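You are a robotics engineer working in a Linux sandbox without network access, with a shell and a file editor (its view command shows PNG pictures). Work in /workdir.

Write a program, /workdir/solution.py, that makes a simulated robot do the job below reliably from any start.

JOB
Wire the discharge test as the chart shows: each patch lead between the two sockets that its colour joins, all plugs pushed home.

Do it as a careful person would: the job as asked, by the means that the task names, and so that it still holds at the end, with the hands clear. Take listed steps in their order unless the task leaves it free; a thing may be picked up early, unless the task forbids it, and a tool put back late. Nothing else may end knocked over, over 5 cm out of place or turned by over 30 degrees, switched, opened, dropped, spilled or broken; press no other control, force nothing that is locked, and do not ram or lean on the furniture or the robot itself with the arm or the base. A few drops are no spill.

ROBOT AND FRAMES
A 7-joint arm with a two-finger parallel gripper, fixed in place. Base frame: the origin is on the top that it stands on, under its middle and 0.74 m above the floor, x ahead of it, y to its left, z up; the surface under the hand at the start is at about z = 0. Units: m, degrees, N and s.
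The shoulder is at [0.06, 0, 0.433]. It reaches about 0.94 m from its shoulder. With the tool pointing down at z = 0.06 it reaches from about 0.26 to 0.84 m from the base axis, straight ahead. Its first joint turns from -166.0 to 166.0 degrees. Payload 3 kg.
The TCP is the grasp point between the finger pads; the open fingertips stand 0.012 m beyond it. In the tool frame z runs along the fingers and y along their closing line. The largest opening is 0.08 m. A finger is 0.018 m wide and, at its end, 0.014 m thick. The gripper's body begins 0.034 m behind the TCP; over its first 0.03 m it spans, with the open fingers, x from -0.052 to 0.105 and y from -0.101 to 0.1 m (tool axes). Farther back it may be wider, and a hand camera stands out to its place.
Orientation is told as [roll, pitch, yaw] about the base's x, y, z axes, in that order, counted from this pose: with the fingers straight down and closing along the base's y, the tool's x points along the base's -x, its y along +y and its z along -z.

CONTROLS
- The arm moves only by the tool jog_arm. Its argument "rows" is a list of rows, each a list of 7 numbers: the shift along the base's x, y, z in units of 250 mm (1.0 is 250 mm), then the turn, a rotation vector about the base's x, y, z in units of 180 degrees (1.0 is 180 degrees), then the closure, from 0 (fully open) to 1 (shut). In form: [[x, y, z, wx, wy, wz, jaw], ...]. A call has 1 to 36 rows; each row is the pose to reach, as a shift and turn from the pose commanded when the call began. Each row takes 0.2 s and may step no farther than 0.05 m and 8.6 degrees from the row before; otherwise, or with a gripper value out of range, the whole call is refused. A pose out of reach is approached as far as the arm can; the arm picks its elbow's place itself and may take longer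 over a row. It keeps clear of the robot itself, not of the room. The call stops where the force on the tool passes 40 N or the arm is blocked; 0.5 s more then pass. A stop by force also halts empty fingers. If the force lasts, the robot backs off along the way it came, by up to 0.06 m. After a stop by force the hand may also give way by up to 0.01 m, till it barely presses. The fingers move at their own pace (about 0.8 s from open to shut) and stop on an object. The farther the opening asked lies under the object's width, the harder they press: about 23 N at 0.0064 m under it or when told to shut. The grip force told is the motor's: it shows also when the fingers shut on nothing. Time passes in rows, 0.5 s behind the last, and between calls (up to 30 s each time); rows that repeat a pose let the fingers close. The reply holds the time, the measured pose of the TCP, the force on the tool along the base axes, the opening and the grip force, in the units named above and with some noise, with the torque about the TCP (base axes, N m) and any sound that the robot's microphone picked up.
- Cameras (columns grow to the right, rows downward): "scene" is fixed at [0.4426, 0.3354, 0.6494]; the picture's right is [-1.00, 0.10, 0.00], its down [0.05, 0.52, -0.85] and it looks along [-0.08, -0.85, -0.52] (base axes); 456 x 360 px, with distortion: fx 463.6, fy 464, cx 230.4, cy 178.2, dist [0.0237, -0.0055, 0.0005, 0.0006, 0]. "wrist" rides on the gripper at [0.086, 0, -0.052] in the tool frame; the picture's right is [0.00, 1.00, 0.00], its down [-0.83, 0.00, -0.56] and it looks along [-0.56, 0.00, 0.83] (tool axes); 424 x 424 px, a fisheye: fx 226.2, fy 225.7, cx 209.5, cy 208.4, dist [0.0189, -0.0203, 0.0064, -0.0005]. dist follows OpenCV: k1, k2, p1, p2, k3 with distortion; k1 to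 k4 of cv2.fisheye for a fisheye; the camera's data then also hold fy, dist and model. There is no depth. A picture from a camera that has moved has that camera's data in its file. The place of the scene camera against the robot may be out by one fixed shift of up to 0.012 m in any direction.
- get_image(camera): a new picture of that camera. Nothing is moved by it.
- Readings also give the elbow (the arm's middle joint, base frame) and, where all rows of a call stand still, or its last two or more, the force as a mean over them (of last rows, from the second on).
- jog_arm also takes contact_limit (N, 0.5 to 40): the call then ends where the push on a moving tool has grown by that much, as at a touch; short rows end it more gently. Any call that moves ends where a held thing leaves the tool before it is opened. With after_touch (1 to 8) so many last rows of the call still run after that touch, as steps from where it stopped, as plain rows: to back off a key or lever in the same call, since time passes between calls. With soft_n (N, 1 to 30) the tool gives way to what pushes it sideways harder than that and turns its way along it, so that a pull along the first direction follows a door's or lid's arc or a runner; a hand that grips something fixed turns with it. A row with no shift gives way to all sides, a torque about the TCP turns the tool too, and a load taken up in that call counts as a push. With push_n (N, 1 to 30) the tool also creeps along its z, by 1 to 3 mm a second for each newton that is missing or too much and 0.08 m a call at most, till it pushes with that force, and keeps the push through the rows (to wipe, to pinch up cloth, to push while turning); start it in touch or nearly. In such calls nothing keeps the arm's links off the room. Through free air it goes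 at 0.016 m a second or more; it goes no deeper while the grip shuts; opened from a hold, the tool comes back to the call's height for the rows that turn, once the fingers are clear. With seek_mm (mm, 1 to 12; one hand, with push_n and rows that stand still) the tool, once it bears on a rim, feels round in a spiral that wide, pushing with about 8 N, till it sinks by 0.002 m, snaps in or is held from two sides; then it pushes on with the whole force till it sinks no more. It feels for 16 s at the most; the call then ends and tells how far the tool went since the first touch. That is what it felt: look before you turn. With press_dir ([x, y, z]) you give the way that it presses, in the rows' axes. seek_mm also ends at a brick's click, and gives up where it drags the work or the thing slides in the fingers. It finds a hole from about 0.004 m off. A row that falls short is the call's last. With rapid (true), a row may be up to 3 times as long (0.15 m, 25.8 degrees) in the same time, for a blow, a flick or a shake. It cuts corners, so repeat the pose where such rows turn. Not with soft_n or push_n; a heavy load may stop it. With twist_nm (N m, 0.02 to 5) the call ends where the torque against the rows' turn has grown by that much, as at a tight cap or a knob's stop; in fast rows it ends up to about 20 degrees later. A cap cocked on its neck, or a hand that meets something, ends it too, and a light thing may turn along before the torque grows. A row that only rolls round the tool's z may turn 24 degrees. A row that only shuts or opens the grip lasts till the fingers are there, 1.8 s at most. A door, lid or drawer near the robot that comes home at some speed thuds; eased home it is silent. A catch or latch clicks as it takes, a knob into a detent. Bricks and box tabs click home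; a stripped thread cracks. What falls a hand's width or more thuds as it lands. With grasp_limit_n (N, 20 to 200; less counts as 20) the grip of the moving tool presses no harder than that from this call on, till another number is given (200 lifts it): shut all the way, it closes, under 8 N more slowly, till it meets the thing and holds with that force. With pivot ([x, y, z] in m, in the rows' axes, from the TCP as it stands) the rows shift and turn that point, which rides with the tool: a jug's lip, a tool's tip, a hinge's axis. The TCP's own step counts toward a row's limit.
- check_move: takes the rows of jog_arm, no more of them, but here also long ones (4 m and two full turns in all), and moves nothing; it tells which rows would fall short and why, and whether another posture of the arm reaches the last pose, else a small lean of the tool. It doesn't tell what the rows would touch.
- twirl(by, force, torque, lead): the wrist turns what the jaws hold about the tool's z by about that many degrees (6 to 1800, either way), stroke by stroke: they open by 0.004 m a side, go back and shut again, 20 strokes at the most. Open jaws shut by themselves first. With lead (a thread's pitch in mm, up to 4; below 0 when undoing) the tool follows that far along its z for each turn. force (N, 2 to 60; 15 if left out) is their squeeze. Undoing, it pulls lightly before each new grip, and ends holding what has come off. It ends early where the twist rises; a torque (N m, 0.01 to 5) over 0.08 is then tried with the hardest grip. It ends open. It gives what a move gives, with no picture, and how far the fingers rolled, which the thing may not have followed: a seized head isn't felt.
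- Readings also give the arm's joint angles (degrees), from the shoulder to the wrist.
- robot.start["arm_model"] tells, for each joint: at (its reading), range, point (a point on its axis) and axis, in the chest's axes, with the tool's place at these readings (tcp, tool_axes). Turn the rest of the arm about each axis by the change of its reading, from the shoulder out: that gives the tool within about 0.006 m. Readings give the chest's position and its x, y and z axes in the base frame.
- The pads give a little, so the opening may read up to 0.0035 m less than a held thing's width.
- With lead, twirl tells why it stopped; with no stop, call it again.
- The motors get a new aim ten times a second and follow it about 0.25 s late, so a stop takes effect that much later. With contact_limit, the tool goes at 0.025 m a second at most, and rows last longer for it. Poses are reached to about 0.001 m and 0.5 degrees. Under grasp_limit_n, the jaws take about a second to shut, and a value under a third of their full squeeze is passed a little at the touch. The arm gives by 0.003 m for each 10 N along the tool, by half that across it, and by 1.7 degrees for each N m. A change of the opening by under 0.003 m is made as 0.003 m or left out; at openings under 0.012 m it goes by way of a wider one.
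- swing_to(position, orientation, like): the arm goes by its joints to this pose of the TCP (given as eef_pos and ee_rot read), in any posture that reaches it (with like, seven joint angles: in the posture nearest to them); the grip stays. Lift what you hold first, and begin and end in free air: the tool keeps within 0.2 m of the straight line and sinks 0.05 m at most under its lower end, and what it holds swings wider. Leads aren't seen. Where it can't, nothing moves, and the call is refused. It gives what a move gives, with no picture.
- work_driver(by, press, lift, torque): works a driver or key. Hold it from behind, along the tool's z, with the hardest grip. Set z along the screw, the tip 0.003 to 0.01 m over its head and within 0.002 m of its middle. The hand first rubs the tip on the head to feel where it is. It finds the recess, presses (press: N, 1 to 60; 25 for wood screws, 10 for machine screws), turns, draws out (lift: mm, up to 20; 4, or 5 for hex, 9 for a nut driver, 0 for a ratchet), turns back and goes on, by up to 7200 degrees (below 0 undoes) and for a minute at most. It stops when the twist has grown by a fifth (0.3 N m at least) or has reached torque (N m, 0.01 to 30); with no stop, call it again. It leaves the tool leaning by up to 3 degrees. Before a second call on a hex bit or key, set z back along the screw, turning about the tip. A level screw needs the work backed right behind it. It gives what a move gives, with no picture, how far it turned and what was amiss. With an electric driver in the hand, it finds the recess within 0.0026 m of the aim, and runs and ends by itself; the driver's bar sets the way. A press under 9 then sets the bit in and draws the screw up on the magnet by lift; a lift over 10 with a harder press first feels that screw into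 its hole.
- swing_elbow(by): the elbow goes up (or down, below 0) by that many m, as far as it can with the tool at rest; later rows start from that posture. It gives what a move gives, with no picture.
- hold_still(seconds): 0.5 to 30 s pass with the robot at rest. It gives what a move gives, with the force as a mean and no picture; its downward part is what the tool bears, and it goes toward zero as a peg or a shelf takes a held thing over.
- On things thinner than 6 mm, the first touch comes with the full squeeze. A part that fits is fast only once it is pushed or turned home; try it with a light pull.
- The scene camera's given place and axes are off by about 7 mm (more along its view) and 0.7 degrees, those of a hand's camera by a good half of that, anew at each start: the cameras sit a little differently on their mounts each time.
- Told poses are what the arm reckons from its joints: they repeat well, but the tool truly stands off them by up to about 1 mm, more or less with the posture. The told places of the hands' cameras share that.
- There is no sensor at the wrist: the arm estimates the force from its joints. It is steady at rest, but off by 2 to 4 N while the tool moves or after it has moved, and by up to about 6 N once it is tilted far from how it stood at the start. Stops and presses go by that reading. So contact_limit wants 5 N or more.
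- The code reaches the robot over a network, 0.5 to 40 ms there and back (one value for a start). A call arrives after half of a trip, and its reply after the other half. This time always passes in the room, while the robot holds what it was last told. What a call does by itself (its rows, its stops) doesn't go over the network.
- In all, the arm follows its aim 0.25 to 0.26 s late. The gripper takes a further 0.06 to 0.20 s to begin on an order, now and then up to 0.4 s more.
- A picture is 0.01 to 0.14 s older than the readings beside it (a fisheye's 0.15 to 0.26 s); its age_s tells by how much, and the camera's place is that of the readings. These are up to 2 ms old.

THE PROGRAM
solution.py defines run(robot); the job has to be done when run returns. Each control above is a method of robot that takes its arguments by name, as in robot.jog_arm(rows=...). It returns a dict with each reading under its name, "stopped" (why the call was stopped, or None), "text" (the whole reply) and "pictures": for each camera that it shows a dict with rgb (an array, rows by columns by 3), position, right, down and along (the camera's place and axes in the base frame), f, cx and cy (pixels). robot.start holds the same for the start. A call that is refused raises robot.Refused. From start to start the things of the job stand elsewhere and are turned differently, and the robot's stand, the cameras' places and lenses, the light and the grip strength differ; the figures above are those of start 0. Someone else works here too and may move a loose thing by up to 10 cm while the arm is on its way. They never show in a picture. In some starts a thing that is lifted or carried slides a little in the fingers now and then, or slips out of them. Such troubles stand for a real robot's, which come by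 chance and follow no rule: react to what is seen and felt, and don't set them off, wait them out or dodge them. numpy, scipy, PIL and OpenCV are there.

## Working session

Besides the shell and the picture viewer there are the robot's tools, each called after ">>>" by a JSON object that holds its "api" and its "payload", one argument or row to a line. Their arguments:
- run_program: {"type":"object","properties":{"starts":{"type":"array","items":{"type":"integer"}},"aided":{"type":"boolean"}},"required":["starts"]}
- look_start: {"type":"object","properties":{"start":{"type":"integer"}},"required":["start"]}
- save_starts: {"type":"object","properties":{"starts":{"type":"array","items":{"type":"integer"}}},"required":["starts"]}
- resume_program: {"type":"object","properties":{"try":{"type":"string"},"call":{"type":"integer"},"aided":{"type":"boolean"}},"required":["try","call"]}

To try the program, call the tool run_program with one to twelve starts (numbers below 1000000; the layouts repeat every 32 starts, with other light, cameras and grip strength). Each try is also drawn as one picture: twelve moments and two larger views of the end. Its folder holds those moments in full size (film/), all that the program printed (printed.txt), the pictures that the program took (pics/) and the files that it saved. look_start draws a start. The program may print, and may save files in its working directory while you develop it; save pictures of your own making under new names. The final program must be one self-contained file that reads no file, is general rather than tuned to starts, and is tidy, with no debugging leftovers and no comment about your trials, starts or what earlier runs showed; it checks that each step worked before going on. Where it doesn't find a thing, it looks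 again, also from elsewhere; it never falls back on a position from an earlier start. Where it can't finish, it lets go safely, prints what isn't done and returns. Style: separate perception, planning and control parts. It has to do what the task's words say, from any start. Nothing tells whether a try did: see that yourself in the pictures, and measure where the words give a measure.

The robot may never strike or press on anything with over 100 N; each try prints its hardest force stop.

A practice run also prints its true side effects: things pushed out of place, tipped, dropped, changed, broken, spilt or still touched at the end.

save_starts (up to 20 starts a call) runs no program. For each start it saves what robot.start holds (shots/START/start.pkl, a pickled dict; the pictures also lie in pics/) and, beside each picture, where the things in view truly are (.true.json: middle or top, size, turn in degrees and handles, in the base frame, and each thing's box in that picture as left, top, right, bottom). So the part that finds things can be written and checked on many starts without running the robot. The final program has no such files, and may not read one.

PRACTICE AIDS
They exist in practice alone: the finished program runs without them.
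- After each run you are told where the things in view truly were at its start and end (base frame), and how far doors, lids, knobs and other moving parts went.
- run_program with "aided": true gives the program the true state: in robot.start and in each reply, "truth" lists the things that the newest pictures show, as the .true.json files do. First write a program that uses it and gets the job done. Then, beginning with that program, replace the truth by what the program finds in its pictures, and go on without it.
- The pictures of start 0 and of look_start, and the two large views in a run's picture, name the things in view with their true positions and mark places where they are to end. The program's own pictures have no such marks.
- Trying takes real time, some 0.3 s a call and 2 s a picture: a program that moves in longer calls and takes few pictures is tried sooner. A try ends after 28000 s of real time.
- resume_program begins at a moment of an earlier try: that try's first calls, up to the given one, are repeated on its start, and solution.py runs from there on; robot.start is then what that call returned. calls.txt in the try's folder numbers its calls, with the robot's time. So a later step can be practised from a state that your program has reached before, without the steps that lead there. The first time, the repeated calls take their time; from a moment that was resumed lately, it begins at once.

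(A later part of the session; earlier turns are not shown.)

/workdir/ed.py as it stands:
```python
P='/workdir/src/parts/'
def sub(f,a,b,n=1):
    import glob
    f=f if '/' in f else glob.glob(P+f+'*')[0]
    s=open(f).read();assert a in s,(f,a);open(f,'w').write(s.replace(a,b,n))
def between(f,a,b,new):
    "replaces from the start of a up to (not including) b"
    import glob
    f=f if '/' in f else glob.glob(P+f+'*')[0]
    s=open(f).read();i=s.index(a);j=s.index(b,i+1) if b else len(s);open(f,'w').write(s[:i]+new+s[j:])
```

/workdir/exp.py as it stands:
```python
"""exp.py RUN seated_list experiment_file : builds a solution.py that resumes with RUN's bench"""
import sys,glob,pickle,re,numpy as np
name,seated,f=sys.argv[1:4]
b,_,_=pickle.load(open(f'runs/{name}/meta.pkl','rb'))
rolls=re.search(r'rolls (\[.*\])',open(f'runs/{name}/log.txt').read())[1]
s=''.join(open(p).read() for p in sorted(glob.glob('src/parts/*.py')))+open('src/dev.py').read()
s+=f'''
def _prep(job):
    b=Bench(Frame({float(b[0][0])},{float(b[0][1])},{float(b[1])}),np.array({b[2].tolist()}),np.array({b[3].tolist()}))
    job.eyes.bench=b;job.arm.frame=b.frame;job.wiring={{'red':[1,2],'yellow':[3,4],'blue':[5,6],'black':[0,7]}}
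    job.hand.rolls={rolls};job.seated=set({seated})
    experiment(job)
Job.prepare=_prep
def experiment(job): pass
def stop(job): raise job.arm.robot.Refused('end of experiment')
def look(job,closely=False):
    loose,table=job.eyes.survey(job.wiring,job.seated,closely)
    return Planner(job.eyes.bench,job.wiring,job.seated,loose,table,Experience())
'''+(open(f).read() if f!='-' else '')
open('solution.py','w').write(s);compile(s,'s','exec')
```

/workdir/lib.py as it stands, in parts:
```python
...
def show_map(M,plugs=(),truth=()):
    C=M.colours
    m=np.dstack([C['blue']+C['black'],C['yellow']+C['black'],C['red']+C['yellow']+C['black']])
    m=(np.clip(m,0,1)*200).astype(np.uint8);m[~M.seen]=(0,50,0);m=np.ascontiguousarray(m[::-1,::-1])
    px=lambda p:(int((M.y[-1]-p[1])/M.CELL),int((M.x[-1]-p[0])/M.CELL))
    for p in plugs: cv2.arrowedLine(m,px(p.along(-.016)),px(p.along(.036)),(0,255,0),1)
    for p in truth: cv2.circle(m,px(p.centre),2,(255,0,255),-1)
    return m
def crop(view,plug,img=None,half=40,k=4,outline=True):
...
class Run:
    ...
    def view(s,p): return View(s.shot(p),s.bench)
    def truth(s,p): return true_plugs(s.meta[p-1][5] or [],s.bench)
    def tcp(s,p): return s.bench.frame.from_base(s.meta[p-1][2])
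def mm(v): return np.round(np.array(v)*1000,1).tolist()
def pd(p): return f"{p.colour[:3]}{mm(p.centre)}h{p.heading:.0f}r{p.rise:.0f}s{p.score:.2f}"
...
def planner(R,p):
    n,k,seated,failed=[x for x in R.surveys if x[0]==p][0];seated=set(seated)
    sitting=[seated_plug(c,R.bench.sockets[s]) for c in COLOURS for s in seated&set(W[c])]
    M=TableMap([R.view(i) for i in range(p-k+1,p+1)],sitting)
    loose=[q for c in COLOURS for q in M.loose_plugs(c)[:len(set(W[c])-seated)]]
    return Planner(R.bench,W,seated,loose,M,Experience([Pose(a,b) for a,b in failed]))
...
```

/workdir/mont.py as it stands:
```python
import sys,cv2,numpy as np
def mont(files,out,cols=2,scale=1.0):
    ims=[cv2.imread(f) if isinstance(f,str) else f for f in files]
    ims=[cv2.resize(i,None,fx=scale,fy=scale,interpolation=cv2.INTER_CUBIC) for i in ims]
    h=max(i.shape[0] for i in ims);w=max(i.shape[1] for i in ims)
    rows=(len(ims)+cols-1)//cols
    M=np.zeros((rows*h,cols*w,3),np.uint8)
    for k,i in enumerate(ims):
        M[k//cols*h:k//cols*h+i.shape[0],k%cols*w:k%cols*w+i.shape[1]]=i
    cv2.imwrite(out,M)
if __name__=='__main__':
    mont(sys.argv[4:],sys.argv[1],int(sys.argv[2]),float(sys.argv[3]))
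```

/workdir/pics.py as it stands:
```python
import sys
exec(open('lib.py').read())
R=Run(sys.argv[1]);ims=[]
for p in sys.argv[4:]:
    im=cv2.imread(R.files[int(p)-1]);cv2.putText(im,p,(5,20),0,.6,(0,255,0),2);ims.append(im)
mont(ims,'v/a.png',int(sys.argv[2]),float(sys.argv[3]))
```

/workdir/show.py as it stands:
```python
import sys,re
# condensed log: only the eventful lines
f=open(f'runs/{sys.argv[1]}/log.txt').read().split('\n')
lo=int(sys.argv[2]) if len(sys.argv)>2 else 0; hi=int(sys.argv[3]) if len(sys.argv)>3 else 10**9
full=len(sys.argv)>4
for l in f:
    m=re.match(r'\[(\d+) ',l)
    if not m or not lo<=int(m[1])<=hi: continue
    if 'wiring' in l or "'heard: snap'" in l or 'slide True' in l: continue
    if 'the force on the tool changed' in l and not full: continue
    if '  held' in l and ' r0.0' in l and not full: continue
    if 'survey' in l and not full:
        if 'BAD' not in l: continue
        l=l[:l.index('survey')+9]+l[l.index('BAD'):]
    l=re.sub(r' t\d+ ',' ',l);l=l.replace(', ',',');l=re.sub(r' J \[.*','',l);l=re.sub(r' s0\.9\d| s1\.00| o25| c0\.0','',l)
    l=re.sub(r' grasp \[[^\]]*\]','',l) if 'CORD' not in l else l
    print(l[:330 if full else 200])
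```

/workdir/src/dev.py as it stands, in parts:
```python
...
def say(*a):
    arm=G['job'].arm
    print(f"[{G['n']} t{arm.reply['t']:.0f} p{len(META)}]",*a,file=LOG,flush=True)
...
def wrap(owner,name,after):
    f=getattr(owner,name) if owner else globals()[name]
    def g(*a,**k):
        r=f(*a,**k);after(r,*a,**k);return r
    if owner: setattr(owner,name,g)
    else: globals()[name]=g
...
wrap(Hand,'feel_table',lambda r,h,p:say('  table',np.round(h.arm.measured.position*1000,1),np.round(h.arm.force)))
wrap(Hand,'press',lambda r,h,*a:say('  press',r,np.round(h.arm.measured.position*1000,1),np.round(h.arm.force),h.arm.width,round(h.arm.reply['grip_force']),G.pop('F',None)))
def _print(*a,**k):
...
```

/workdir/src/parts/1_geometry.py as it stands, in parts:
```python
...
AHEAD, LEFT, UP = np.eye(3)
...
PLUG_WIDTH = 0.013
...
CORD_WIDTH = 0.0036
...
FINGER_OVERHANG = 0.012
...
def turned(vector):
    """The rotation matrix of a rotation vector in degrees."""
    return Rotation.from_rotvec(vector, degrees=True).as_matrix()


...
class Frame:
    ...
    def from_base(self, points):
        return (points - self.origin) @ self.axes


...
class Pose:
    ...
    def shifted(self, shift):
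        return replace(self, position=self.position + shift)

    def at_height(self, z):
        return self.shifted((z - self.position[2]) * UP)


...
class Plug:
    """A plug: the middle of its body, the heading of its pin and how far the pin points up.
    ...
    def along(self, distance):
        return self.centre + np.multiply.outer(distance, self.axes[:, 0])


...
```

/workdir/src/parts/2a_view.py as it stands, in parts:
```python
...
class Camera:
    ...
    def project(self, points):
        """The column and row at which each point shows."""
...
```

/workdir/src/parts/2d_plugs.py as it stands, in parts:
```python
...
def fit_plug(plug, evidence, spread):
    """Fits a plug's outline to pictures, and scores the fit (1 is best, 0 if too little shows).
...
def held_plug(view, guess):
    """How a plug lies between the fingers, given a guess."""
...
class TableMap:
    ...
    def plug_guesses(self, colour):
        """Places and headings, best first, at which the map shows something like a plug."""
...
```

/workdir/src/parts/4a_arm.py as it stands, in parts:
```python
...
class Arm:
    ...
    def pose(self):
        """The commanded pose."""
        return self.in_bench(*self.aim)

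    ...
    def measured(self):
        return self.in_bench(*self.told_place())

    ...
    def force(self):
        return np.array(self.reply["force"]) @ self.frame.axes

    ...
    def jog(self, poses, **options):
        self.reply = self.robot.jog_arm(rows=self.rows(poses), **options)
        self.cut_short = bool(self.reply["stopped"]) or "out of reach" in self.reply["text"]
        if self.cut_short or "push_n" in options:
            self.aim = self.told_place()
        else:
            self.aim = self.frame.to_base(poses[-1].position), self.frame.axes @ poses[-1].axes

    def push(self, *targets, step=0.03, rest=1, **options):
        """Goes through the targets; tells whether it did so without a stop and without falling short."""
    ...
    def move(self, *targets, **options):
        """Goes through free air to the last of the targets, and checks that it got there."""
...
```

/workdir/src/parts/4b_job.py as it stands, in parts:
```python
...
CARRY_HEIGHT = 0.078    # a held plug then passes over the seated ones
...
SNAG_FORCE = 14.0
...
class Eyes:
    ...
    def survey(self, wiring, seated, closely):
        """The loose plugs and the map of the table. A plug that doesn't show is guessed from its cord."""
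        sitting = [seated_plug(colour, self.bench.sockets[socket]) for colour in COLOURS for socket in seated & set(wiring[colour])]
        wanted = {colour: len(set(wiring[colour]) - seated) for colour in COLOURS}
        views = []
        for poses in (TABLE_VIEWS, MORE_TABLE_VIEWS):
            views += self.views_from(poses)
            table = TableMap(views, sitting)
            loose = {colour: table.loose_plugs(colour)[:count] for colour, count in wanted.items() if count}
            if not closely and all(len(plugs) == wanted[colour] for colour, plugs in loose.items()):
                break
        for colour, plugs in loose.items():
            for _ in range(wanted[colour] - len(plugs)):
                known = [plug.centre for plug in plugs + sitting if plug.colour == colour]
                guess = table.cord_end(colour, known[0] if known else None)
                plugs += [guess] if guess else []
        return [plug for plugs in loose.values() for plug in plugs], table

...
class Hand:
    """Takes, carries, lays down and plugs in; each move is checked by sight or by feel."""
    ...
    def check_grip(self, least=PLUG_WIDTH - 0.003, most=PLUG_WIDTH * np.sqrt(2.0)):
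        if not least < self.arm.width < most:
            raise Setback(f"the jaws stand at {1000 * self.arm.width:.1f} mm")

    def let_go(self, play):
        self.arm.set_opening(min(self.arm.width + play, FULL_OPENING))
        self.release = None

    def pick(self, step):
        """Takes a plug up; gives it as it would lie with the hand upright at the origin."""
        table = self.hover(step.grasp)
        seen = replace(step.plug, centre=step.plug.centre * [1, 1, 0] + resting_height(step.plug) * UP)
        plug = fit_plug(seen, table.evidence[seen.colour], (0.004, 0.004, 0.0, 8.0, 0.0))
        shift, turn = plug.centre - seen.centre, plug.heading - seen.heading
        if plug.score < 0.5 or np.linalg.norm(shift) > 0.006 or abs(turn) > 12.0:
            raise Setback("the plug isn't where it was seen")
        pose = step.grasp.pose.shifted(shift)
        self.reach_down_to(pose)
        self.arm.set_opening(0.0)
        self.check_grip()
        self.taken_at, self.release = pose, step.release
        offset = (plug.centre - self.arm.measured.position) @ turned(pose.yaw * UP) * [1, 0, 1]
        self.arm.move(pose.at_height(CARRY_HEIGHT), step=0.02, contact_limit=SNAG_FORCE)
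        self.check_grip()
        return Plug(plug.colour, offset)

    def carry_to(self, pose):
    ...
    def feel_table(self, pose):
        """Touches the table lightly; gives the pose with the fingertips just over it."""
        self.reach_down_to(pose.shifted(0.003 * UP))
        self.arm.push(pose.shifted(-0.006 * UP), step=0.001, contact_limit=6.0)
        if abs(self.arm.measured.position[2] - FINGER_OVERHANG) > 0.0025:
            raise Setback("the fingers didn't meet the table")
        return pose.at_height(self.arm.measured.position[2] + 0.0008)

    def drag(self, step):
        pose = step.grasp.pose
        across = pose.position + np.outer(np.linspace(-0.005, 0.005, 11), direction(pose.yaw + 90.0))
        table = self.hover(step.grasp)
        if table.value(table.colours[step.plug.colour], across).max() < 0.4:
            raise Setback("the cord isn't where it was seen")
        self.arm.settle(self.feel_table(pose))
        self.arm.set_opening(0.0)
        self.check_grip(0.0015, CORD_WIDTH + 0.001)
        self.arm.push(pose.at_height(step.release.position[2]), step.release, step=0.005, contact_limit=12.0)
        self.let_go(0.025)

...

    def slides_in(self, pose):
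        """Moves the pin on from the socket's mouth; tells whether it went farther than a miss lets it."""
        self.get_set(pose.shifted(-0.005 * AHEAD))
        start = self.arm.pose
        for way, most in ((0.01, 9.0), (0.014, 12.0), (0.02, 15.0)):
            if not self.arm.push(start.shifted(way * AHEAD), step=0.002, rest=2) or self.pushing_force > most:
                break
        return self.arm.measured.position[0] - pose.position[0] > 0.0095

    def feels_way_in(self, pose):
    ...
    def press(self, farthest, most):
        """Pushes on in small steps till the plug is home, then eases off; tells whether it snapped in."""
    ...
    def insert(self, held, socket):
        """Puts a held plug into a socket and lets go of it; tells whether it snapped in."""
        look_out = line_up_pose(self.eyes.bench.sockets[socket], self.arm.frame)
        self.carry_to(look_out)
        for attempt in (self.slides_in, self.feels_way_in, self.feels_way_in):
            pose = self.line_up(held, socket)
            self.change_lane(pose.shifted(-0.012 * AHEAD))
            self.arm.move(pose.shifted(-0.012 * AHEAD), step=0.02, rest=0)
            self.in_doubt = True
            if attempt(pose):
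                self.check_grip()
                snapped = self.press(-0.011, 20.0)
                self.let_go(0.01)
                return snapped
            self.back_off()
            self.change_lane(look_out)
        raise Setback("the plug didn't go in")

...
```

View /workdir/v/a.png

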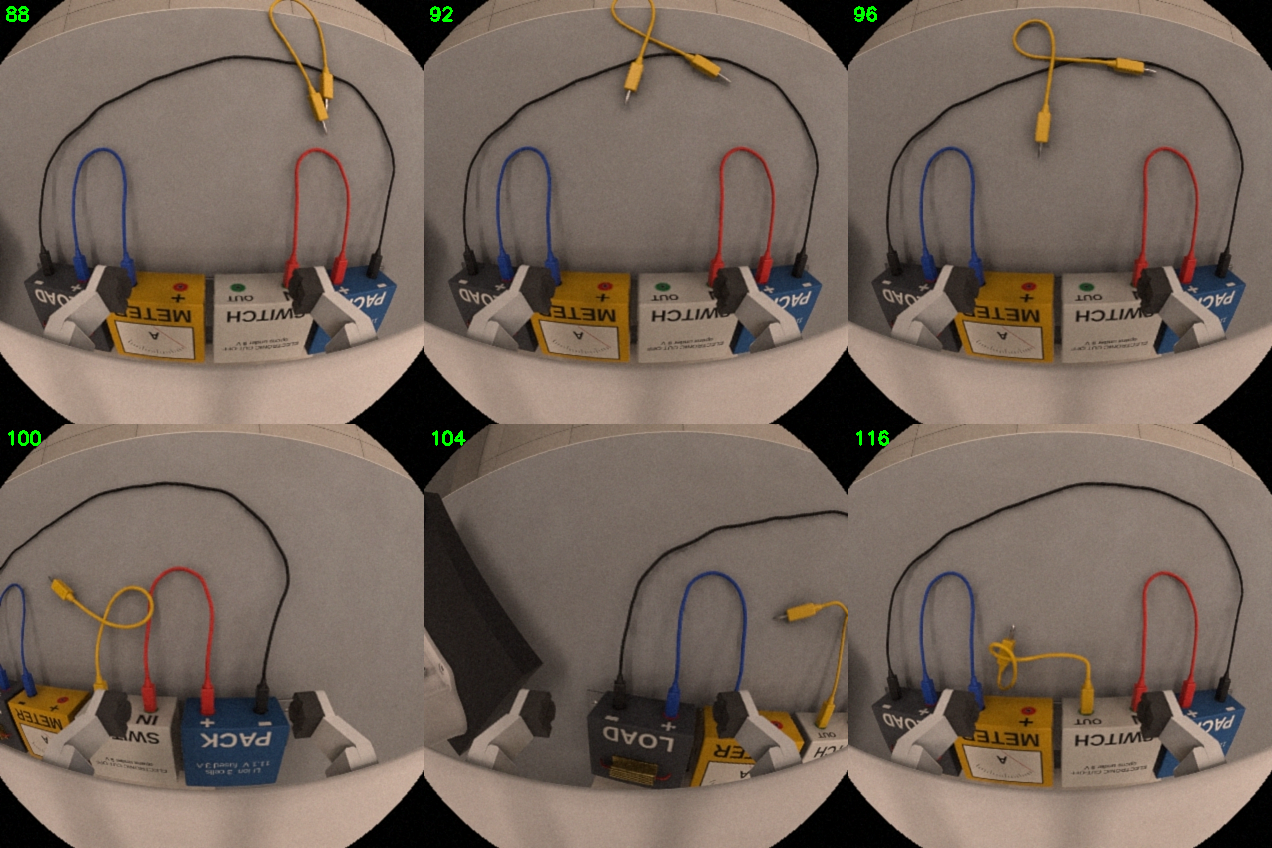

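```bash
cd /workdir; python3 pics.py 025_start34 4 0.75 14 18 22 69 87 92 96 100 105 110 124 127; grep "  held" runs/025_start36/log.txt | tail -3 | cut -c1-140
```

```text
[579 t898 p108]   held [ 1.1  1.5 -6.7] r-9.1 h3.1 s0.75 guess [ 1.8  0.  -6.6] true [  2.6  -0.4 -10.3] -18 0
[587 t908 p109]   held [ 1.5  1.9 -6.3] r-9.4 h1.8 s0.85 guess [ 1.8  0.  -6.6] true [  2.1  -0.  -10.6] -18 0
[595 t931 p110]   held [ 1.3  1.3 -6.1] r-10.2 h0.6 s0.88 guess [ 1.8  0.  -6.6] true [  1.5  -0.2 -10. ] -17 0
```

View /workdir/v/a.png

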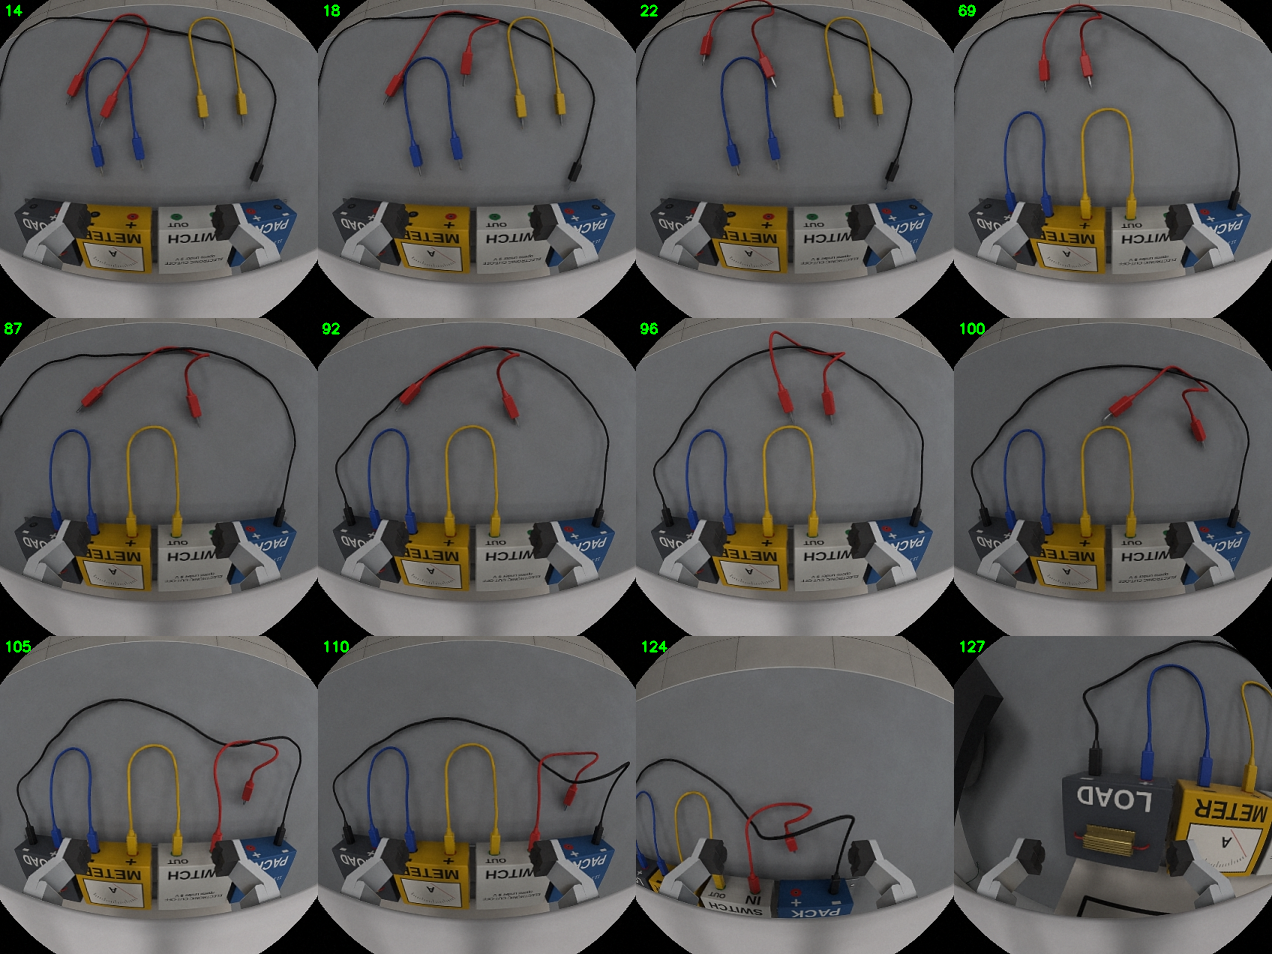

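```bash
cd /workdir; cat > v/t1.py <<'E'
exec(open('lib.py').read())
R=Run('025_start36');ims=[]
for p in (117,137):
    P=planner(R,p);M=P.table
    fits=[fit_plug(g,M.evidence['yellow'],(0.006,0.006,0.002,15.0,2.5)) for g in M.plug_guesses('yellow')];print(p,[pd(f) for f in fits])
    ims.append(show_map(M,fits,R.truth(p))[40:200,180:380])
R=Run('025_start34')
for p in (38,61):
    P=planner(R,p);M=P.table
    fits=[fit_plug(g,M.evidence['black'],(0.006,0.006,0.002,15.0,2.5)) for g in M.plug_guesses('black')];print(p,[pd(f) for f in fits])
    if p==38:
        ims.append(show_map(M,fits,R.truth(p))[147:,360:]);f=max(fits,key=lambda f:f.score)
        ims+=[crop(v,f,half=25,k=4)[:160] for v in M.views[:3] if 0<v.project(f.centre)[0]<424]
ims=[cv2.resize(i,(400,320)) for i in ims];mont(ims,'v/a.png',3,1)
E
python3 v/t1.py; sed -n 427,432p runs/025_start42/calls.txt | cut -c1-420; python3 show.py 025_start42 420 460 f | cut -c1-200 | grep -v survey
```

```text
117 ['yel[-59.9, -59.3, 9.5]h159r4s0.80', 'yel[-56.6, -57.7, 15.7]h-93r7s0.48', 'yel[-60.0, -59.3, 9.6]h159r4s0.82', 'yel[-57.0, -60.6, 9.6]h-20r-2s0.64']
137 ['yel[-59.8, -59.5, 8.5]h160r4s0.83', 'yel[-57.0, -60.5, 8.2]h-20r-7s0.69', 'yel[-59.8, -59.5, 8.5]h160r4s0.89', 'yel[-56.8, -60.4, 8.2]h-20r-7s0.73']
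38 ['bla[-183.6, -322.0, 5.8]h-16r1s0.48', 'bla[-322.5, -65.9, 0.3]h93r-0s0.74', 'bla[-324.2, -73.3, -1.3]h-87r-3s0.74', 'bla[-183.5, -321.9, 5.8]h-16r1s0.48']
61 ['bla[-183.9, -322.3, 5.4]h-16r2s0.47', 'bla[-319.5, -77.4, 4.0]h-91r-4s0.72', 'bla[-320.5, -68.6, 1.0]h94r4s0.69', 'bla[-183.8, -322.3, 5.5]h-16r3s0.46']
427 659.8 s jog_arm
428 661.7 s jog_arm
429 663.0 s jog_arm
430 664.0 s jog_arm
431 664.9 s jog_arm
432 665.8 s jog_arm
[422 p78] STEP bla[-64,-329,4]h-20 grasp [-213,-249] y-64 o16 c1.6 -> [-288,-119] y-64 CORD cost 4.1
[429 p79]    ! ['stopped in row 5: the force on the tool passed its limit at 40 N (the '] [-214,-249,12] [-0.  0.  3.] 0.0161
[429 p79]   table [-213.7 -249.5   12.5] [-0.  0.  3.]
[446 p82] STEP bla[-182,-235,5]h-21 grasp [-219,-219] y-23 o16 c0.4 -> [-269,-219] y-23 CORD cost 3.6
[451 p83]    ! ['stopped in row 6: the force on the tool changed by as much as was aske'] [-219,-218,12] [ 0. -0.  2.] 0.0161
[451 p83]   table [-219.1 -218.2   12.4] [ 0. -0.  2.]
[459 p83]    ! ['r as the arm can: row 6 (row 6: joint 5,6 at its end (1 is at the shoulder); short by 0.02 m and 1.0 degrees)'] [-202,-124,187] [0. 1. 2.] 0.08
[459 p83]    SWING [ 50.  29.  19. 120. 163. -33. -31.]
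```

View /workdir/v/a.png

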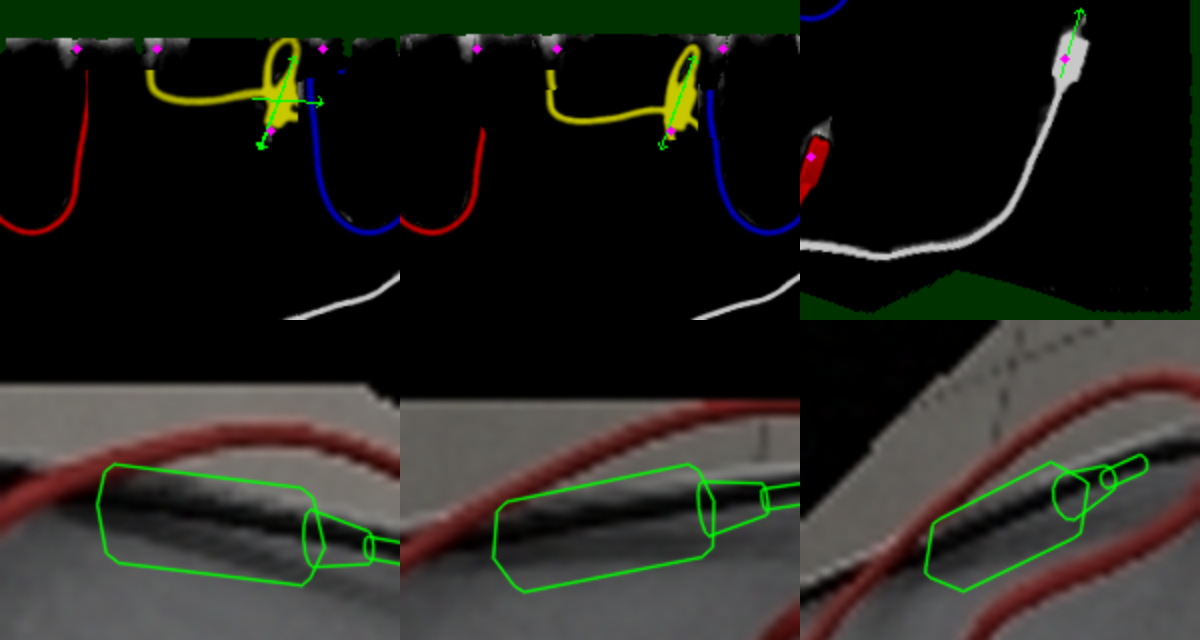

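```bash
cd /workdir; python3 - <<'E'
exec(open('/workdir/ed.py').read())
# survey: look more closely at doubtful black plugs
sub('4b','''            if not closely and all(len(plugs) == wanted[colour] for colour, plugs in loose.items()):
''','''            may_be_shadow = any(plug.score < 0.8 for plug in loose.get("black", []))
            if not closely and not may_be_shadow and all(len(plugs) == wanted[colour] for colour, plugs in loose.items()):
''')
# press flat
sub('4b','''        offset = (plug.centre - self.arm.measured.position) @ turned(pose.yaw * UP) * [1, 0, 1]
        self.arm.move(pose.at_height(CARRY_HEIGHT), step=0.02, contact_limit=SNAG_FORCE)
        self.check_grip()
        return Plug(plug.colour, offset)
''','''        if plug.rise < -4.0 and plug.centre[2] > PLUG_WIDTH / 2:
            plug = self.press_flat(plug)
        offset = (plug.centre - self.arm.measured.position) @ turned(pose.yaw * UP) * [1, 0, 1]
        self.arm.move(pose.at_height(CARRY_HEIGHT), step=0.02, contact_limit=SNAG_FORCE)
        self.check_grip()
        return Plug(plug.colour, offset)

    def press_flat(self, plug):
        """Levels a held plug that stands on its tip: pressed on the table, it turns in the fingers."""
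        self.arm.push(self.arm.pose.at_height(FINGER_OVERHANG - 0.002), step=0.001, contact_limit=18.0)
        return replace(plug, centre=plug.centre * [1, 1, 0] + PLUG_WIDTH / 2 * UP, rise=0.0)
''')
sub('4b','self.arm.push(pose.shifted(-0.006 * UP), step=0.001, contact_limit=6.0)','self.arm.push(pose.shifted(-0.006 * UP), step=0.0005, contact_limit=6.0)')
sub('4b','self.check_grip(0.0015, CORD_WIDTH + 0.001)','self.check_grip(0.0015, 2 * CORD_WIDTH + 0.001)')
# never let go of a plug that is barely in
sub('4b','''                snapped = self.press(-0.011, 20.0)
                self.let_go(0.01)
                return snapped
''','''                snapped = self.press(-0.011, 20.0)
                if self.is_inside(pose):
                    self.let_go(0.01)
                    return snapped
''')
sub('4b','''        return self.arm.measured.position[0] - pose.position[0] > 0.0095
''','''        return self.is_inside(pose)
''')
sub('4b','''    def slides_in(self, pose):
        """Moves the pin on from the socket's mouth; tells whether it went farther than a miss lets it."""
''','''    def is_inside(self, mouth):
        """Whether the pin has gone farther from its pose at the socket's mouth than a miss lets it."""
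        return self.arm.measured.position[0] - mouth.position[0] > 0.0095

    def slides_in(self, pose):
        """Moves the pin on from the socket's mouth; tells whether it went in."""
''')
sub('/workdir/src/dev.py',"wrap(Hand,'press',","wrap(Hand,'press_flat',lambda r,h,p:say('  flat',pd(p),np.round(h.arm.measured.position*1000,1),np.round(h.arm.force),h.arm.width))\nwrap(Hand,'press',")
E
python3 exp.py 025_start34 '[0,2,3,4,5,6,7]' -; sed -n 516,520p runs/025_start34/calls.txt; sed -n 558,562p runs/025_start36/calls.txt
```

```text
516 779.8 s jog_arm
517 781.5 s jog_arm
518 782.6 s jog_arm
519 784.8 s jog_arm
520 784.8 s get_image
558 855.0 s jog_arm
559 855.9 s jog_arm
560 860.4 s jog_arm
561 862.9 s jog_arm
562 862.9 s get_image
```

>>> {"api": "resume_program", "payload": {
  "try": "025_start34",
  "call": 518,
  "aided": true
}}

```text
start 34: the program ran to its end; ended at 953 s after 115 calls; force stops 1, the hardest at 40 N; side effects: none; picture: runs/026_start34/film.png
truly, at the start (base frame, m): red patch lead middle [0.248, 0.531, 0.005]; red banana plug middle [0.307, 0.443, 0.007], turned -163.0 degrees; red banana plug middle [0.243, 0.43, 0.007], turned -164.0 degrees; yellow patch lead middle [0.346, 0.624, 0.006]; yellow banana plug middle [0.444, 0.591, 0.007], turned -127.0 degrees; yellow banana plug middle [0.405, 0.54, 0.007], turned -126.0 degrees; blue patch lead middle [0.288, 0.464, 0.003]; blue banana plug middle [0.385, 0.432, 0.007], turned -125.0 degrees; blue banana plug middle [0.349, 0.38, 0.007], turned -126.0 degrees; black patch lead middle [0.251, 0.542, 0.003]; black banana plug middle [0.11, 0.28, 0.007], turned -149.0 degrees; black banana plug middle [0.548, 0.541, 0.007], turned -150.0 degrees
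truly, at the end (base frame, m): red patch lead middle [0.499, 0.546, 0.029]; red banana plug middle [0.569, 0.502, 0.036], turned -137.0 degrees; red banana plug middle [0.524, 0.456, 0.036], turned -135.0 degrees; yellow patch lead middle [0.389, 0.457, 0.02]; yellow banana plug middle [0.481, 0.413, 0.036], turned -135.0 degrees; yellow banana plug middle [0.435, 0.367, 0.036], turned -135.0 degrees; blue patch lead middle [0.301, 0.368, 0.02]; blue banana plug middle [0.393, 0.325, 0.036], turned -135.0 degrees; blue banana plug middle [0.347, 0.279, 0.036], turned -135.0 degrees; black patch lead middle [0.365, 0.486, 0.024]; black banana plug middle [0.304, 0.237, 0.036], turned -135.0 degrees; black banana plug middle [0.612, 0.544, 0.036], turned -135.0 degrees; wiring chart middle [0.597, 0.183, 0.133], turned -138.0 degrees
All leads are wired as the chart shows. steps 2 setbacks 1 t 953 cpu 13
```

```bash
cd /workdir; python3 show.py 026_start34 0 999 f | cut -c1-200
```

```text
[6 p3] survey 3 red[-92,142,20]h15r-28   BAD red[-92,142,20]h15r-28s0.94 true red[-94,147,15]h-13r-33
[6 p3] STEP red[-92,142,20]h15r-28 y15 -> socket 1 cost 1.0
[12 p4]    ! ['stopped in row 16: the force on the tool changed by as much as was ask'] [-96,142,21] [-0.  1.  2.] 0.0172
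[12 p4]   flat red[-93,142,20]h14r-28 [-95.8 142.4  21.2] [-0.  1.  2.] 0.0172
[16 p5]   held [  4.8   0.3 -10.2] r-9.2 h-5.2 s0.68 guess [  3.    0.  -14.7] true [ 3.1  4.5 -9.6] -23 -21
[23 p5]   slide False [ 4.2 -0.5  0.3] [-18.  -1.   0.] roll0 pitch0
[26 p6]   held [  5.6  -0.1 -17. ] r-2.8 h-10.6 s0.61 guess [  3.    0.  -14.7] true [ 3.   3.8 -9.7] -24 -22
[31 p6]    ! ['stopped in row 2: it sank and bears again,or is held from two sides; '] [-31,158,57] [-2.  0.  1.] 0.0172
[31 p6]   feel False [8.3 0.8 6. ] [-2.  0.  1.] roll0 pitch0
[34 p7]   held [  5.9   0.2 -17.2] r-11.9 h-9.8 s0.61 guess [  3.    0.  -14.7] true [  3.6   4.8 -10.2] -25 -23
[39 p7]    ! ['stopped in row 2: it sank and bears again,or is held from two sides; '] [-31,158,57] [-2.  0. -1.] 0.0172
[39 p7]   feel False [8.1 0.5 6.2] [-2.  0. -1.] roll0 pitch0
[40 p7] PRINT Setback: the plug didn't go in
[43 p7]    ! ['stopped in row 7: the force on the tool changed by as much as was aske'] [-106,156,23] [0. 1. 1.] 0.0172
[55 p11] gaps {0: 0.3,2: -0.2,3: 0.4,4: -0.1,5: 0.6,6: -0.2,7: -0.2}
[61 p14] survey 3 red[-69,149,15]h8r-23   BAD red[-69,149,15]h8r-23s0.97 true red[-70,153,12]h-21r-25
[61 p14] STEP red[-69,149,15]h8r-23 y8 -> socket 1 cost 1.0
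[67 p15]    ! ['stopped in row 13: the force on the tool passed its limit at 40 N (the'] [-72,149,14] [1. 2. 1.] 0.0122
[67 p15]   flat red[-69,149,15]h9r-23 [-72.1 148.9  14.1] [1. 2. 1.] 0.0122
[71 p16]   held [ 2.1 -0.3 -6.2] r-6.4 h-0.5 guess [ 3.3  0.  -7.6] true [11.2 10.4 -8.7] -4 -83
[85 p16]   press False [-24.  157.8  42.7] [1. 2. 3.] 0.0121 35 [(-27,8),(-27,11),(-26,14),(-25,16),(-25,18),(-24,21),(-24,-2)]
[103 p16]   press True [-41.9 157.4  44.3] [1. 1. 1.] 0.0082 0 [(-46,6),(-46,9),(-46,13),(-45,15),(-41,11),(-41,14),(-42,-1)]
[114 p20] gaps {0: 0.2,1: -0.1,2: -0.1,3: 0.4,4: -0.2,5: 0.4,6: -0.3,7: 0.4}
[115 p20] PRINT All leads are wired as the chart shows.
[115 p20] truth red[-17,158,36]h-2 red[-17,94,36]h-0 yel[-17,33,36]h-0 yel[-17,-32,36]h-0 blu[-17,-92,36]h-0 blu[-17,-157,36]h-0 bla[-18,-217,36]h-0 bla[-16,218,36]h-0
```

```bash
cd /workdir; cat > v/e1.py <<'E'
def flat(self,plug):
    self.arm.jog([self.arm.pose]*3,grasp_limit_n=20.0);say('grip',self.arm.reply['grip_force'],self.arm.width)
    f0=self.arm.force[2];out=[];start=self.arm.pose
    for z in np.arange(start.position[2]-.0015,0.006,-.0015):
        ok=self.arm.push(start.at_height(z),step=.0008)
        out.append((round(z*1000,1).item(),round(self.arm.measured.position[2]*1000,1).item(),round(self.arm.force[2]-f0)))
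        if not ok or self.arm.force[2]-f0>22 or self.arm.measured.position[2]<.0135: break
    say('profile',out,self.arm.width)
    self.arm.jog([self.arm.pose.at_height(self.arm.measured.position[2])]*3,grasp_limit_n=200.0);say('grip',self.arm.reply['grip_force'],self.arm.width)
    return replace(plug, centre=plug.centre * [1, 1, 0] + PLUG_WIDTH / 2 * UP, rise=0.0)
Hand.press_flat=flat
E
python3 exp.py 025_start34 '[0,2,3,4,5,6,7]' v/e1.py
```

```text
(no output)
```

>>> {"api": "resume_program", "payload": {
  "try": "025_start34",
  "call": 518,
  "aided": true
}}

```text
start 34: the program ran to its end; ended at 1221 s after 313 calls; force stops 0; side effects: none; picture: runs/027_start34/film.png
truly, at the start (base frame, m): red patch lead middle [0.248, 0.531, 0.005]; red banana plug middle [0.307, 0.443, 0.007], turned -163.0 degrees; red banana plug middle [0.243, 0.43, 0.007], turned -164.0 degrees; yellow patch lead middle [0.346, 0.624, 0.006]; yellow banana plug middle [0.444, 0.591, 0.007], turned -127.0 degrees; yellow banana plug middle [0.405, 0.54, 0.007], turned -126.0 degrees; blue patch lead middle [0.288, 0.464, 0.003]; blue banana plug middle [0.385, 0.432, 0.007], turned -125.0 degrees; blue banana plug middle [0.349, 0.38, 0.007], turned -126.0 degrees; black patch lead middle [0.251, 0.542, 0.003]; black banana plug middle [0.11, 0.28, 0.007], turned -149.0 degrees; black banana plug middle [0.548, 0.541, 0.007], turned -150.0 degrees
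truly, at the end (base frame, m): red patch lead middle [0.475, 0.562, 0.029]; red banana plug middle [0.518, 0.548, 0.011], turned 103.0 degrees; red banana plug middle [0.524, 0.456, 0.036], turned -135.0 degrees; yellow patch lead middle [0.389, 0.457, 0.02]; yellow banana plug middle [0.481, 0.413, 0.036], turned -135.0 degrees; yellow banana plug middle [0.435, 0.367, 0.036], turned -135.0 degrees; blue patch lead middle [0.301, 0.368, 0.02]; blue banana plug middle [0.393, 0.325, 0.036], turned -135.0 degrees; blue banana plug middle [0.347, 0.279, 0.036], turned -135.0 degrees; black patch lead middle [0.373, 0.485, 0.025]; black banana plug middle [0.304, 0.237, 0.036], turned -135.0 degrees; black banana plug middle [0.612, 0.544, 0.036], turned -135.0 degrees; wiring chart middle [0.597, 0.183, 0.133], turned -138.0 degrees
Not done: the red lead(s). steps 7 setbacks 6 t 1221 cpu 47
```

```bash
cd /workdir; python3 show.py 027_start34 0 999 f | cut -c1-330;python3 exp.py 025_start36 '[0,1,2,3,5,6,7]' v/e1.py
```

```text
[6 p3] survey 3 red[-92,142,20]h15r-28   BAD red[-92,142,20]h15r-28s0.94 true red[-94,147,15]h-13r-33
[6 p3] STEP red[-92,142,20]h15r-28 y15 -> socket 1 cost 1.0
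[12 p4] grip 21.5 0.0175
[23 p4] profile [(24.8,26.1,4),(23.3,26.0,6),(21.8,25.2,7),(20.3,23.4,6),(18.8,22.2,8),(17.3,21.0,9),(15.8,20.8,10),(14.3,20.6,11),(12.8,19.8,14),(11.3,14.8,6),(9.8,12.1,4)] 0.0156
[24 p4] grip 34.7 0.0124
[28 p5]   held [ 3.3 -0.3 -6.1] r14.0 h-0.6 guess [ 2.2  0.  -6.4] true [ 15.4 -10.3  -5.2] 18 95
[28 p5] PRINT Setback: the plug lies badly in the fingers
[31 p5]    ! ['stopped in row 8: the force on the tool changed by as much as was aske'] [-107,157,19] [0. 1. 1.] 0.0122
[41 p8] survey 3 red[-93,154,16]h10r-24   BAD red[-93,154,16]h10r-24s0.99 true red[-91,163,12]h-43r-26
[41 p8] STEP red[-93,154,16]h10r-24 y10 c0.7 -> socket 1 cost 1.7
[47 p9] grip 21.3 0.0126
[58 p9] profile [(21.5,21.6,0),(20.0,19.9,2),(18.5,19.6,5),(17.0,19.5,6),(15.5,18.6,8),(14.0,17.9,9),(12.5,16.3,9),(11.0,15.3,9),(9.5,14.9,12),(8.0,14.6,14),(6.5,13.9,13)] 0.0125
[59 p9] grip 35.3 0.0124
[63 p10]   held [ 2.5 -0.2 -0.3] r2.6 h-0.4 guess [ 1.9  0.  -7.3] true [13.5 10.7 -6.4] -13 -90
[63 p10] PRINT Setback: the plug lies badly in the fingers
[88 p19] survey 9 red[-99,153,19]h5r-29   BAD red[-99,153,19]h5r-29s1.00 true red[-94,165,14]h-73r-30
[88 p19] STEP red[-99,153,19]h5r-29 y5 c1.4 -> socket 1 cost 2.4
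[94 p20] grip 21.8 0.0126
[106 p20] profile [(23.7,24.5,2),(22.2,24.4,4),(20.7,23.6,6),(19.2,22.7,9),(17.7,22.0,9),(16.2,20.5,9),(14.7,18.8,10),(13.2,17.6,10),(11.7,16.8,10),(10.2,14.8,9),(8.7,14.5,10),(7.2,14.3,12)] 0.0125
[107 p20] grip 35.1 0.0124
[111 p21]   held [ 2.2 -0.3 -4.5] r-6.4 h-1.2 s0.86 guess [ 1.9  0.  -7.9] true [ 12.4  -9.4 -11.3] -15 89
[117 p21]   slide False [1.3 0.3 0.1] [-14.   0.   1.] roll0 pitch-6
[120 p22]   held [ 3.5 -0.4 -5.6] r-2.2 h-0.1 s0.63 guess [ 1.9  0.  -7.9] true [12.6 10.6 -6.1] -15 -90
[125 p22]    ! ['stopped in row 2: it sank and bears again,or is held from two sides; '] [-32,158,49] [-3. -1.  4.] 0.0124
[125 p22]   feel False [5.6 0.2 4.9] [-3. -1.  4.] roll0 pitch0
[128 p23]   held [ 3.7 -0.4 -6.3] r-2.1 h0.8 s0.61 guess [ 1.9  0.  -7.9] true [ 13.1  -9.3 -12. ] -16 89
[133 p23]    ! ['stopped in row 2: it sank and bears again,or is held from two sides; '] [-33,158,49] [-1. -1.  3.] 0.0124
[133 p23]   feel False [4.9 0.5 4.5] [-1. -1.  3.] roll0 pitch0
[134 p23] PRINT Setback: the plug didn't go in
[149 p27] gaps {0: 0.8,2: -0.4,3: 0.3,4: 0.5,5: 0.4,6: 0.5,7: 0.4}
[167 p36] survey 9 red[-82,152,15]h2r-20   BAD red[-82,152,15]h2r-20s1.00 true red[-74,144,3]h82r-22
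[167 p36] STEP red[-82,152,15]h2r-20 y2 c1.7 -> socket 1 cost 2.7
[173 p37] grip 21.7 0.0126
[183 p37] profile [(19.6,20.7,2),(18.1,20.4,5),(16.6,19.6,8),(15.1,19.3,8),(13.6,18.2,10),(12.1,17.5,12),(10.6,17.3,14),(9.1,17.2,15),(7.6,16.8,16),(6.1,15.9,16)] 0.0125
[184 p37] grip 35.2 0.0124
[188 p38]   held [-3.7 -0.5 -6.3] r-6.3 h-0.9 s0.81 guess [-3.8  0.  -9.5] true [ 5.9 10.2 -8.1] -11 -89
[194 p38]   slide False [ 2.   0.1 -0.2] [-14.  -2.   1.] roll0 pitch-6
[197 p39]   held [-2.7 -0.4 -7. ] r-4.2 h-0.0 s0.79 guess [-3.8  0.  -9.5] true [  6.2  -9.6 -12.4] -11 91
[202 p39]    ! ['stopped in row 2: it sank and bears again,or is held from two sides; '] [-26,158,47] [-3.  1.  2.] 0.0122
[202 p39]   feel True [8.3 0.5 3.4] [-3.  1.  2.] roll0 pitch-4
[210 p39]   press False [-25.  158.8  46.6] [-2.  2.  2.] 0.0122 35 [(-26,8),(-25,10),(-25,14),(-25,16),(-25,19),(-25,21),(-25,1)]
[213 p40]   held [-2.7 -0.4 -7. ] r-3.9 h0.0 s0.79 guess [-3.8  0.  -9.5] true [ 6.  10.4 -7.7] -11 -89
[218 p40]    ! ['stopped in row 2: it sank and bears again,or is held from two sides; '] [-26,157,47] [-1.  2.  1.] 0.0124
[218 p40]   feel True [ 8.3 -0.4  3.9] [-1.  2.  1.] roll0 pitch-4
[226 p40]   press False [-25.1 157.6  47.2] [-2.  2. -0.] 0.0124 35 [(-25,7),(-25,9),(-25,13),(-25,16),(-25,20),(-25,22),(-25,1)]
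[227 p40] PRINT Setback: the plug didn't go in
[242 p44] gaps {0: 0.1,2: -0.6,3: -0.1,4: 0.6,5: 0.4,6: -0.3,7: -0.1}
[260 p53] survey 9 red[-84,153,15]h3r-20   BAD red[-84,153,15]h3r-20s0.98 true red[-80,147,3]h58r-22
[260 p53] STEP None
[260 p53] PRINT Setback: no step could be planned
[268 p57] gaps {0: 0.0,2: -0.9,3: 0.3,4: -0.2,5: 0.5,6: 0.0,7: 0.6}
[286 p66] survey 9 red[-84,153,15]h3r-20   BAD red[-84,153,15]h3r-20s0.98 true red[-80,147,3]h58r-22
[286 p66] STEP None
[286 p66] PRINT Setback: no step could be planned
[294 p70] gaps {0: -0.1,2: -0.9,3: 0.2,4: -0.5,5: 0.7,6: 0.2,7: 0.3}
[312 p79] survey 9 red[-84,153,15]h3r-20   BAD red[-84,153,15]h3r-20s0.97 true red[-80,147,3]h58r-22
[312 p79] STEP None
[312 p79] PRINT Stopped: dev cap
[313 p79] PRINT Not done: the red lead(s).
[313 p79] truth red[-70,163,11]h-122r-22 red[-17,94,36]h-0 yel[-17,33,36]h-0 yel[-17,-32,36]h-0 blu[-17,-92,36]h-0 blu[-17,-157,36]h-0 bla[-18,-217,36]h-0 bla[-16,218,36]h-0
```

>>> {"api": "resume_program", "payload": {
  "try": "025_start36",
  "call": 560,
  "aided": true
}}

```text
start 36: the program ran to its end; ended at 996 s after 92 calls; force stops 0; side effects: none; picture: runs/028_start36/film.png
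truly, at the start (base frame, m): red patch lead middle [0.127, 0.469, 0.003]; red banana plug middle [0.227, 0.446, 0.007], turned -122.0 degrees; red banana plug middle [0.195, 0.391, 0.007], turned -121.0 degrees; yellow patch lead middle [0.433, 0.645, 0.003]; yellow banana plug middle [0.511, 0.578, 0.007], turned -149.0 degrees; yellow banana plug middle [0.456, 0.544, 0.007], turned -149.0 degrees; blue patch lead middle [0.234, 0.458, 0.003]; blue banana plug middle [0.335, 0.44, 0.007], turned -118.0 degrees; blue banana plug middle [0.305, 0.383, 0.007], turned -118.0 degrees; black patch lead middle [0.255, 0.588, 0.002]; black banana plug middle [0.135, 0.324, 0.007], turned -142.0 degrees; black banana plug middle [0.557, 0.613, 0.007], turned -142.0 degrees
truly, at the end (base frame, m): red patch lead middle [0.409, 0.548, 0.02]; red banana plug middle [0.499, 0.502, 0.036], turned -135.0 degrees; red banana plug middle [0.453, 0.456, 0.036], turned -135.0 degrees; yellow patch lead middle [0.326, 0.433, 0.029]; yellow banana plug middle [0.364, 0.367, 0.036], turned -31.0 degrees; yellow banana plug middle [0.41, 0.413, 0.036], turned -135.0 degrees; blue patch lead middle [0.23, 0.369, 0.02]; blue banana plug middle [0.322, 0.325, 0.036], turned -135.0 degrees; blue banana plug middle [0.276, 0.279, 0.036], turned -135.0 degrees; black patch lead middle [0.283, 0.532, 0.01]; black banana plug middle [0.234, 0.237, 0.036], turned -135.0 degrees; black banana plug middle [0.541, 0.544, 0.036], turned -135.0 degrees; wiring chart middle [0.519, 0.193, 0.133], turned -139.0 degrees
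All leads are wired as the chart shows. steps 2 setbacks 1 t 996 cpu 8
```

```bash
cd /workdir; python3 show.py 028_start36 0 999 f | cut -c1-330
```

```text
[6 p3] survey 3 yel[-127,-27,13]h-65r-13
[6 p3] STEP yel[-127,-27,13]h-65r-13 y-75 o28 c0.3 -> socket 4 cost 1.3
[14 p4] grip 16.7 0.0126
[22 p4] profile [(18.0,19.7,2),(16.5,18.8,4),(15.0,17.4,6),(13.5,16.5,6),(12.0,16.0,8),(10.5,15.0,8),(9.0,13.6,8),(7.5,12.3,10)] 0.0126
[23 p4] grip 28.0 0.0125
[29 p5]   held [ 1.5  1.8 -2.4] r-3.1 h0.8 s0.77 guess [ 1.2  0.  -6. ] true [ 2.9  0.  -4.8] -7 1
[29 p5] PRINT Setback: the plug lies badly in the fingers
[42 p8] survey 3 yel[-140,14,10]h90r5   BAD yel[-140,14,10]h90r5s0.82 true yel[-137,11,14]h113r8
[42 p8] STEP yel[-140,14,10]h90r5 s0.82 y90 c0.2 -> socket 4 cost 1.2
[51 p10]   held [-1.3  1.3 -7.5] r8.6 h0.7 guess [ 0.8  0.  -8.1] true [ 5.9 10.  -6.5] 10 -87
[63 p10]   press False [-20.3 -33.5  42.7] [-3. -2. -0.] 0.0125 28 [(-38,0),(-38,0),(-21,9),(-20,12),(-20,16),(-20,19),(-20,3)]
[80 p10]   press True [-41.5 -33.4  44.7] [-5. -2.  1.] 0.0088 0 [(-48,11),(-47,12),(-46,14),(-46,17),(-41,13),(-41,17),(-41,5)]
[91 p14] gaps {0: 0.8,1: 0.5,2: 0.3,3: 0.4,4: 0.4,5: 0.0,6: -0.1,7: 1.1}
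[92 p14] PRINT All leads are wired as the chart shows.
[92 p14] truth red[-18,156,36]h-0 red[-18,91,36]h-0 yel[-5,-45,36]h104 yel[-18,31,36]h-0 blu[-18,-94,36]h-0 blu[-18,-159,36]h-0 bla[-18,-218,36]h-0 bla[-18,216,36]h-0
```

```bash
cd /workdir; cat > v/t1.py <<'E'
exec(open('lib.py').read())
ims=[]
for name,p,col,g,r in [('027_start34',21,'red',(1.9,0,-7.9),-15),('027_start34',38,'red',(-3.8,0,-9.5),-11),('025_start36',108,'yellow',(1.8,0,-6.6),-18),('025_start34',113,'red',(-4.5,0,-6.8),-24)]:
    R=Run(name);v=R.view(p);t=R.tcp(p);roll=45*(R.meta[p-1][4]>.0146)
    tr=[x for x in R.meta[p-1][5] if x['name'].startswith(col+' ban')];c=min(tr,key=lambda x:np.linalg.norm(R.bench.frame.from_base(np.array(x['centre']))-t))
    T=Plug(col,R.bench.frame.from_base(np.array(c['centre'])),0,c['tilt']-90,roll=roll);T=replace(T,centre=T.along(-.0095))
    q=held_plug(v,Plug(col,t+np.array(g)/1000,roll=roll));q2=held_plug(v,Plug(col,t+np.array(g)/1000,rise=r,roll=roll))
    print(name,p,'true',mm(T.centre-t),T.rise,'fit',mm(q.centre-t),round(q.rise),round(q.score,2),'prior',mm(q2.centre-t),round(q2.rise),round(q2.score,2))
    ims+=[crop(v,T,half=50,k=2,outline=False),crop(v,T,half=50,k=2),crop(v,q,half=50,k=2),crop(v,T,img=np.where(v.before_table,v.colours[col]*.7+.3,0),half=50,k=2)]
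mont(ims,'v/a.png',4,1)
E
python3 v/t1.py
```

```text
027_start34 21 true [3.4, 0.4, -3.4] -15 fit [2.2, -0.3, -4.5] -6 0.86 prior [2.2, -0.2, -3.5] -10 0.94
027_start34 38 true [-3.2, -0.3, -6.3] -11 fit [-3.7, -0.5, -6.3] -6 0.81 prior [-3.8, -0.5, -5.8] -9 0.83
025_start36 108 true [4.0, -0.4, -7.4] -18 fit [1.1, 1.5, -6.7] -9 0.75 prior [1.3, 1.6, -5.2] -14 0.83
025_start34 113 true [-4.1, 0.9, -5.8] -24 fit [-1.8, -0.6, -9.4] -10 0.64 prior [-1.4, -0.6, -8.2] -16 0.7
```

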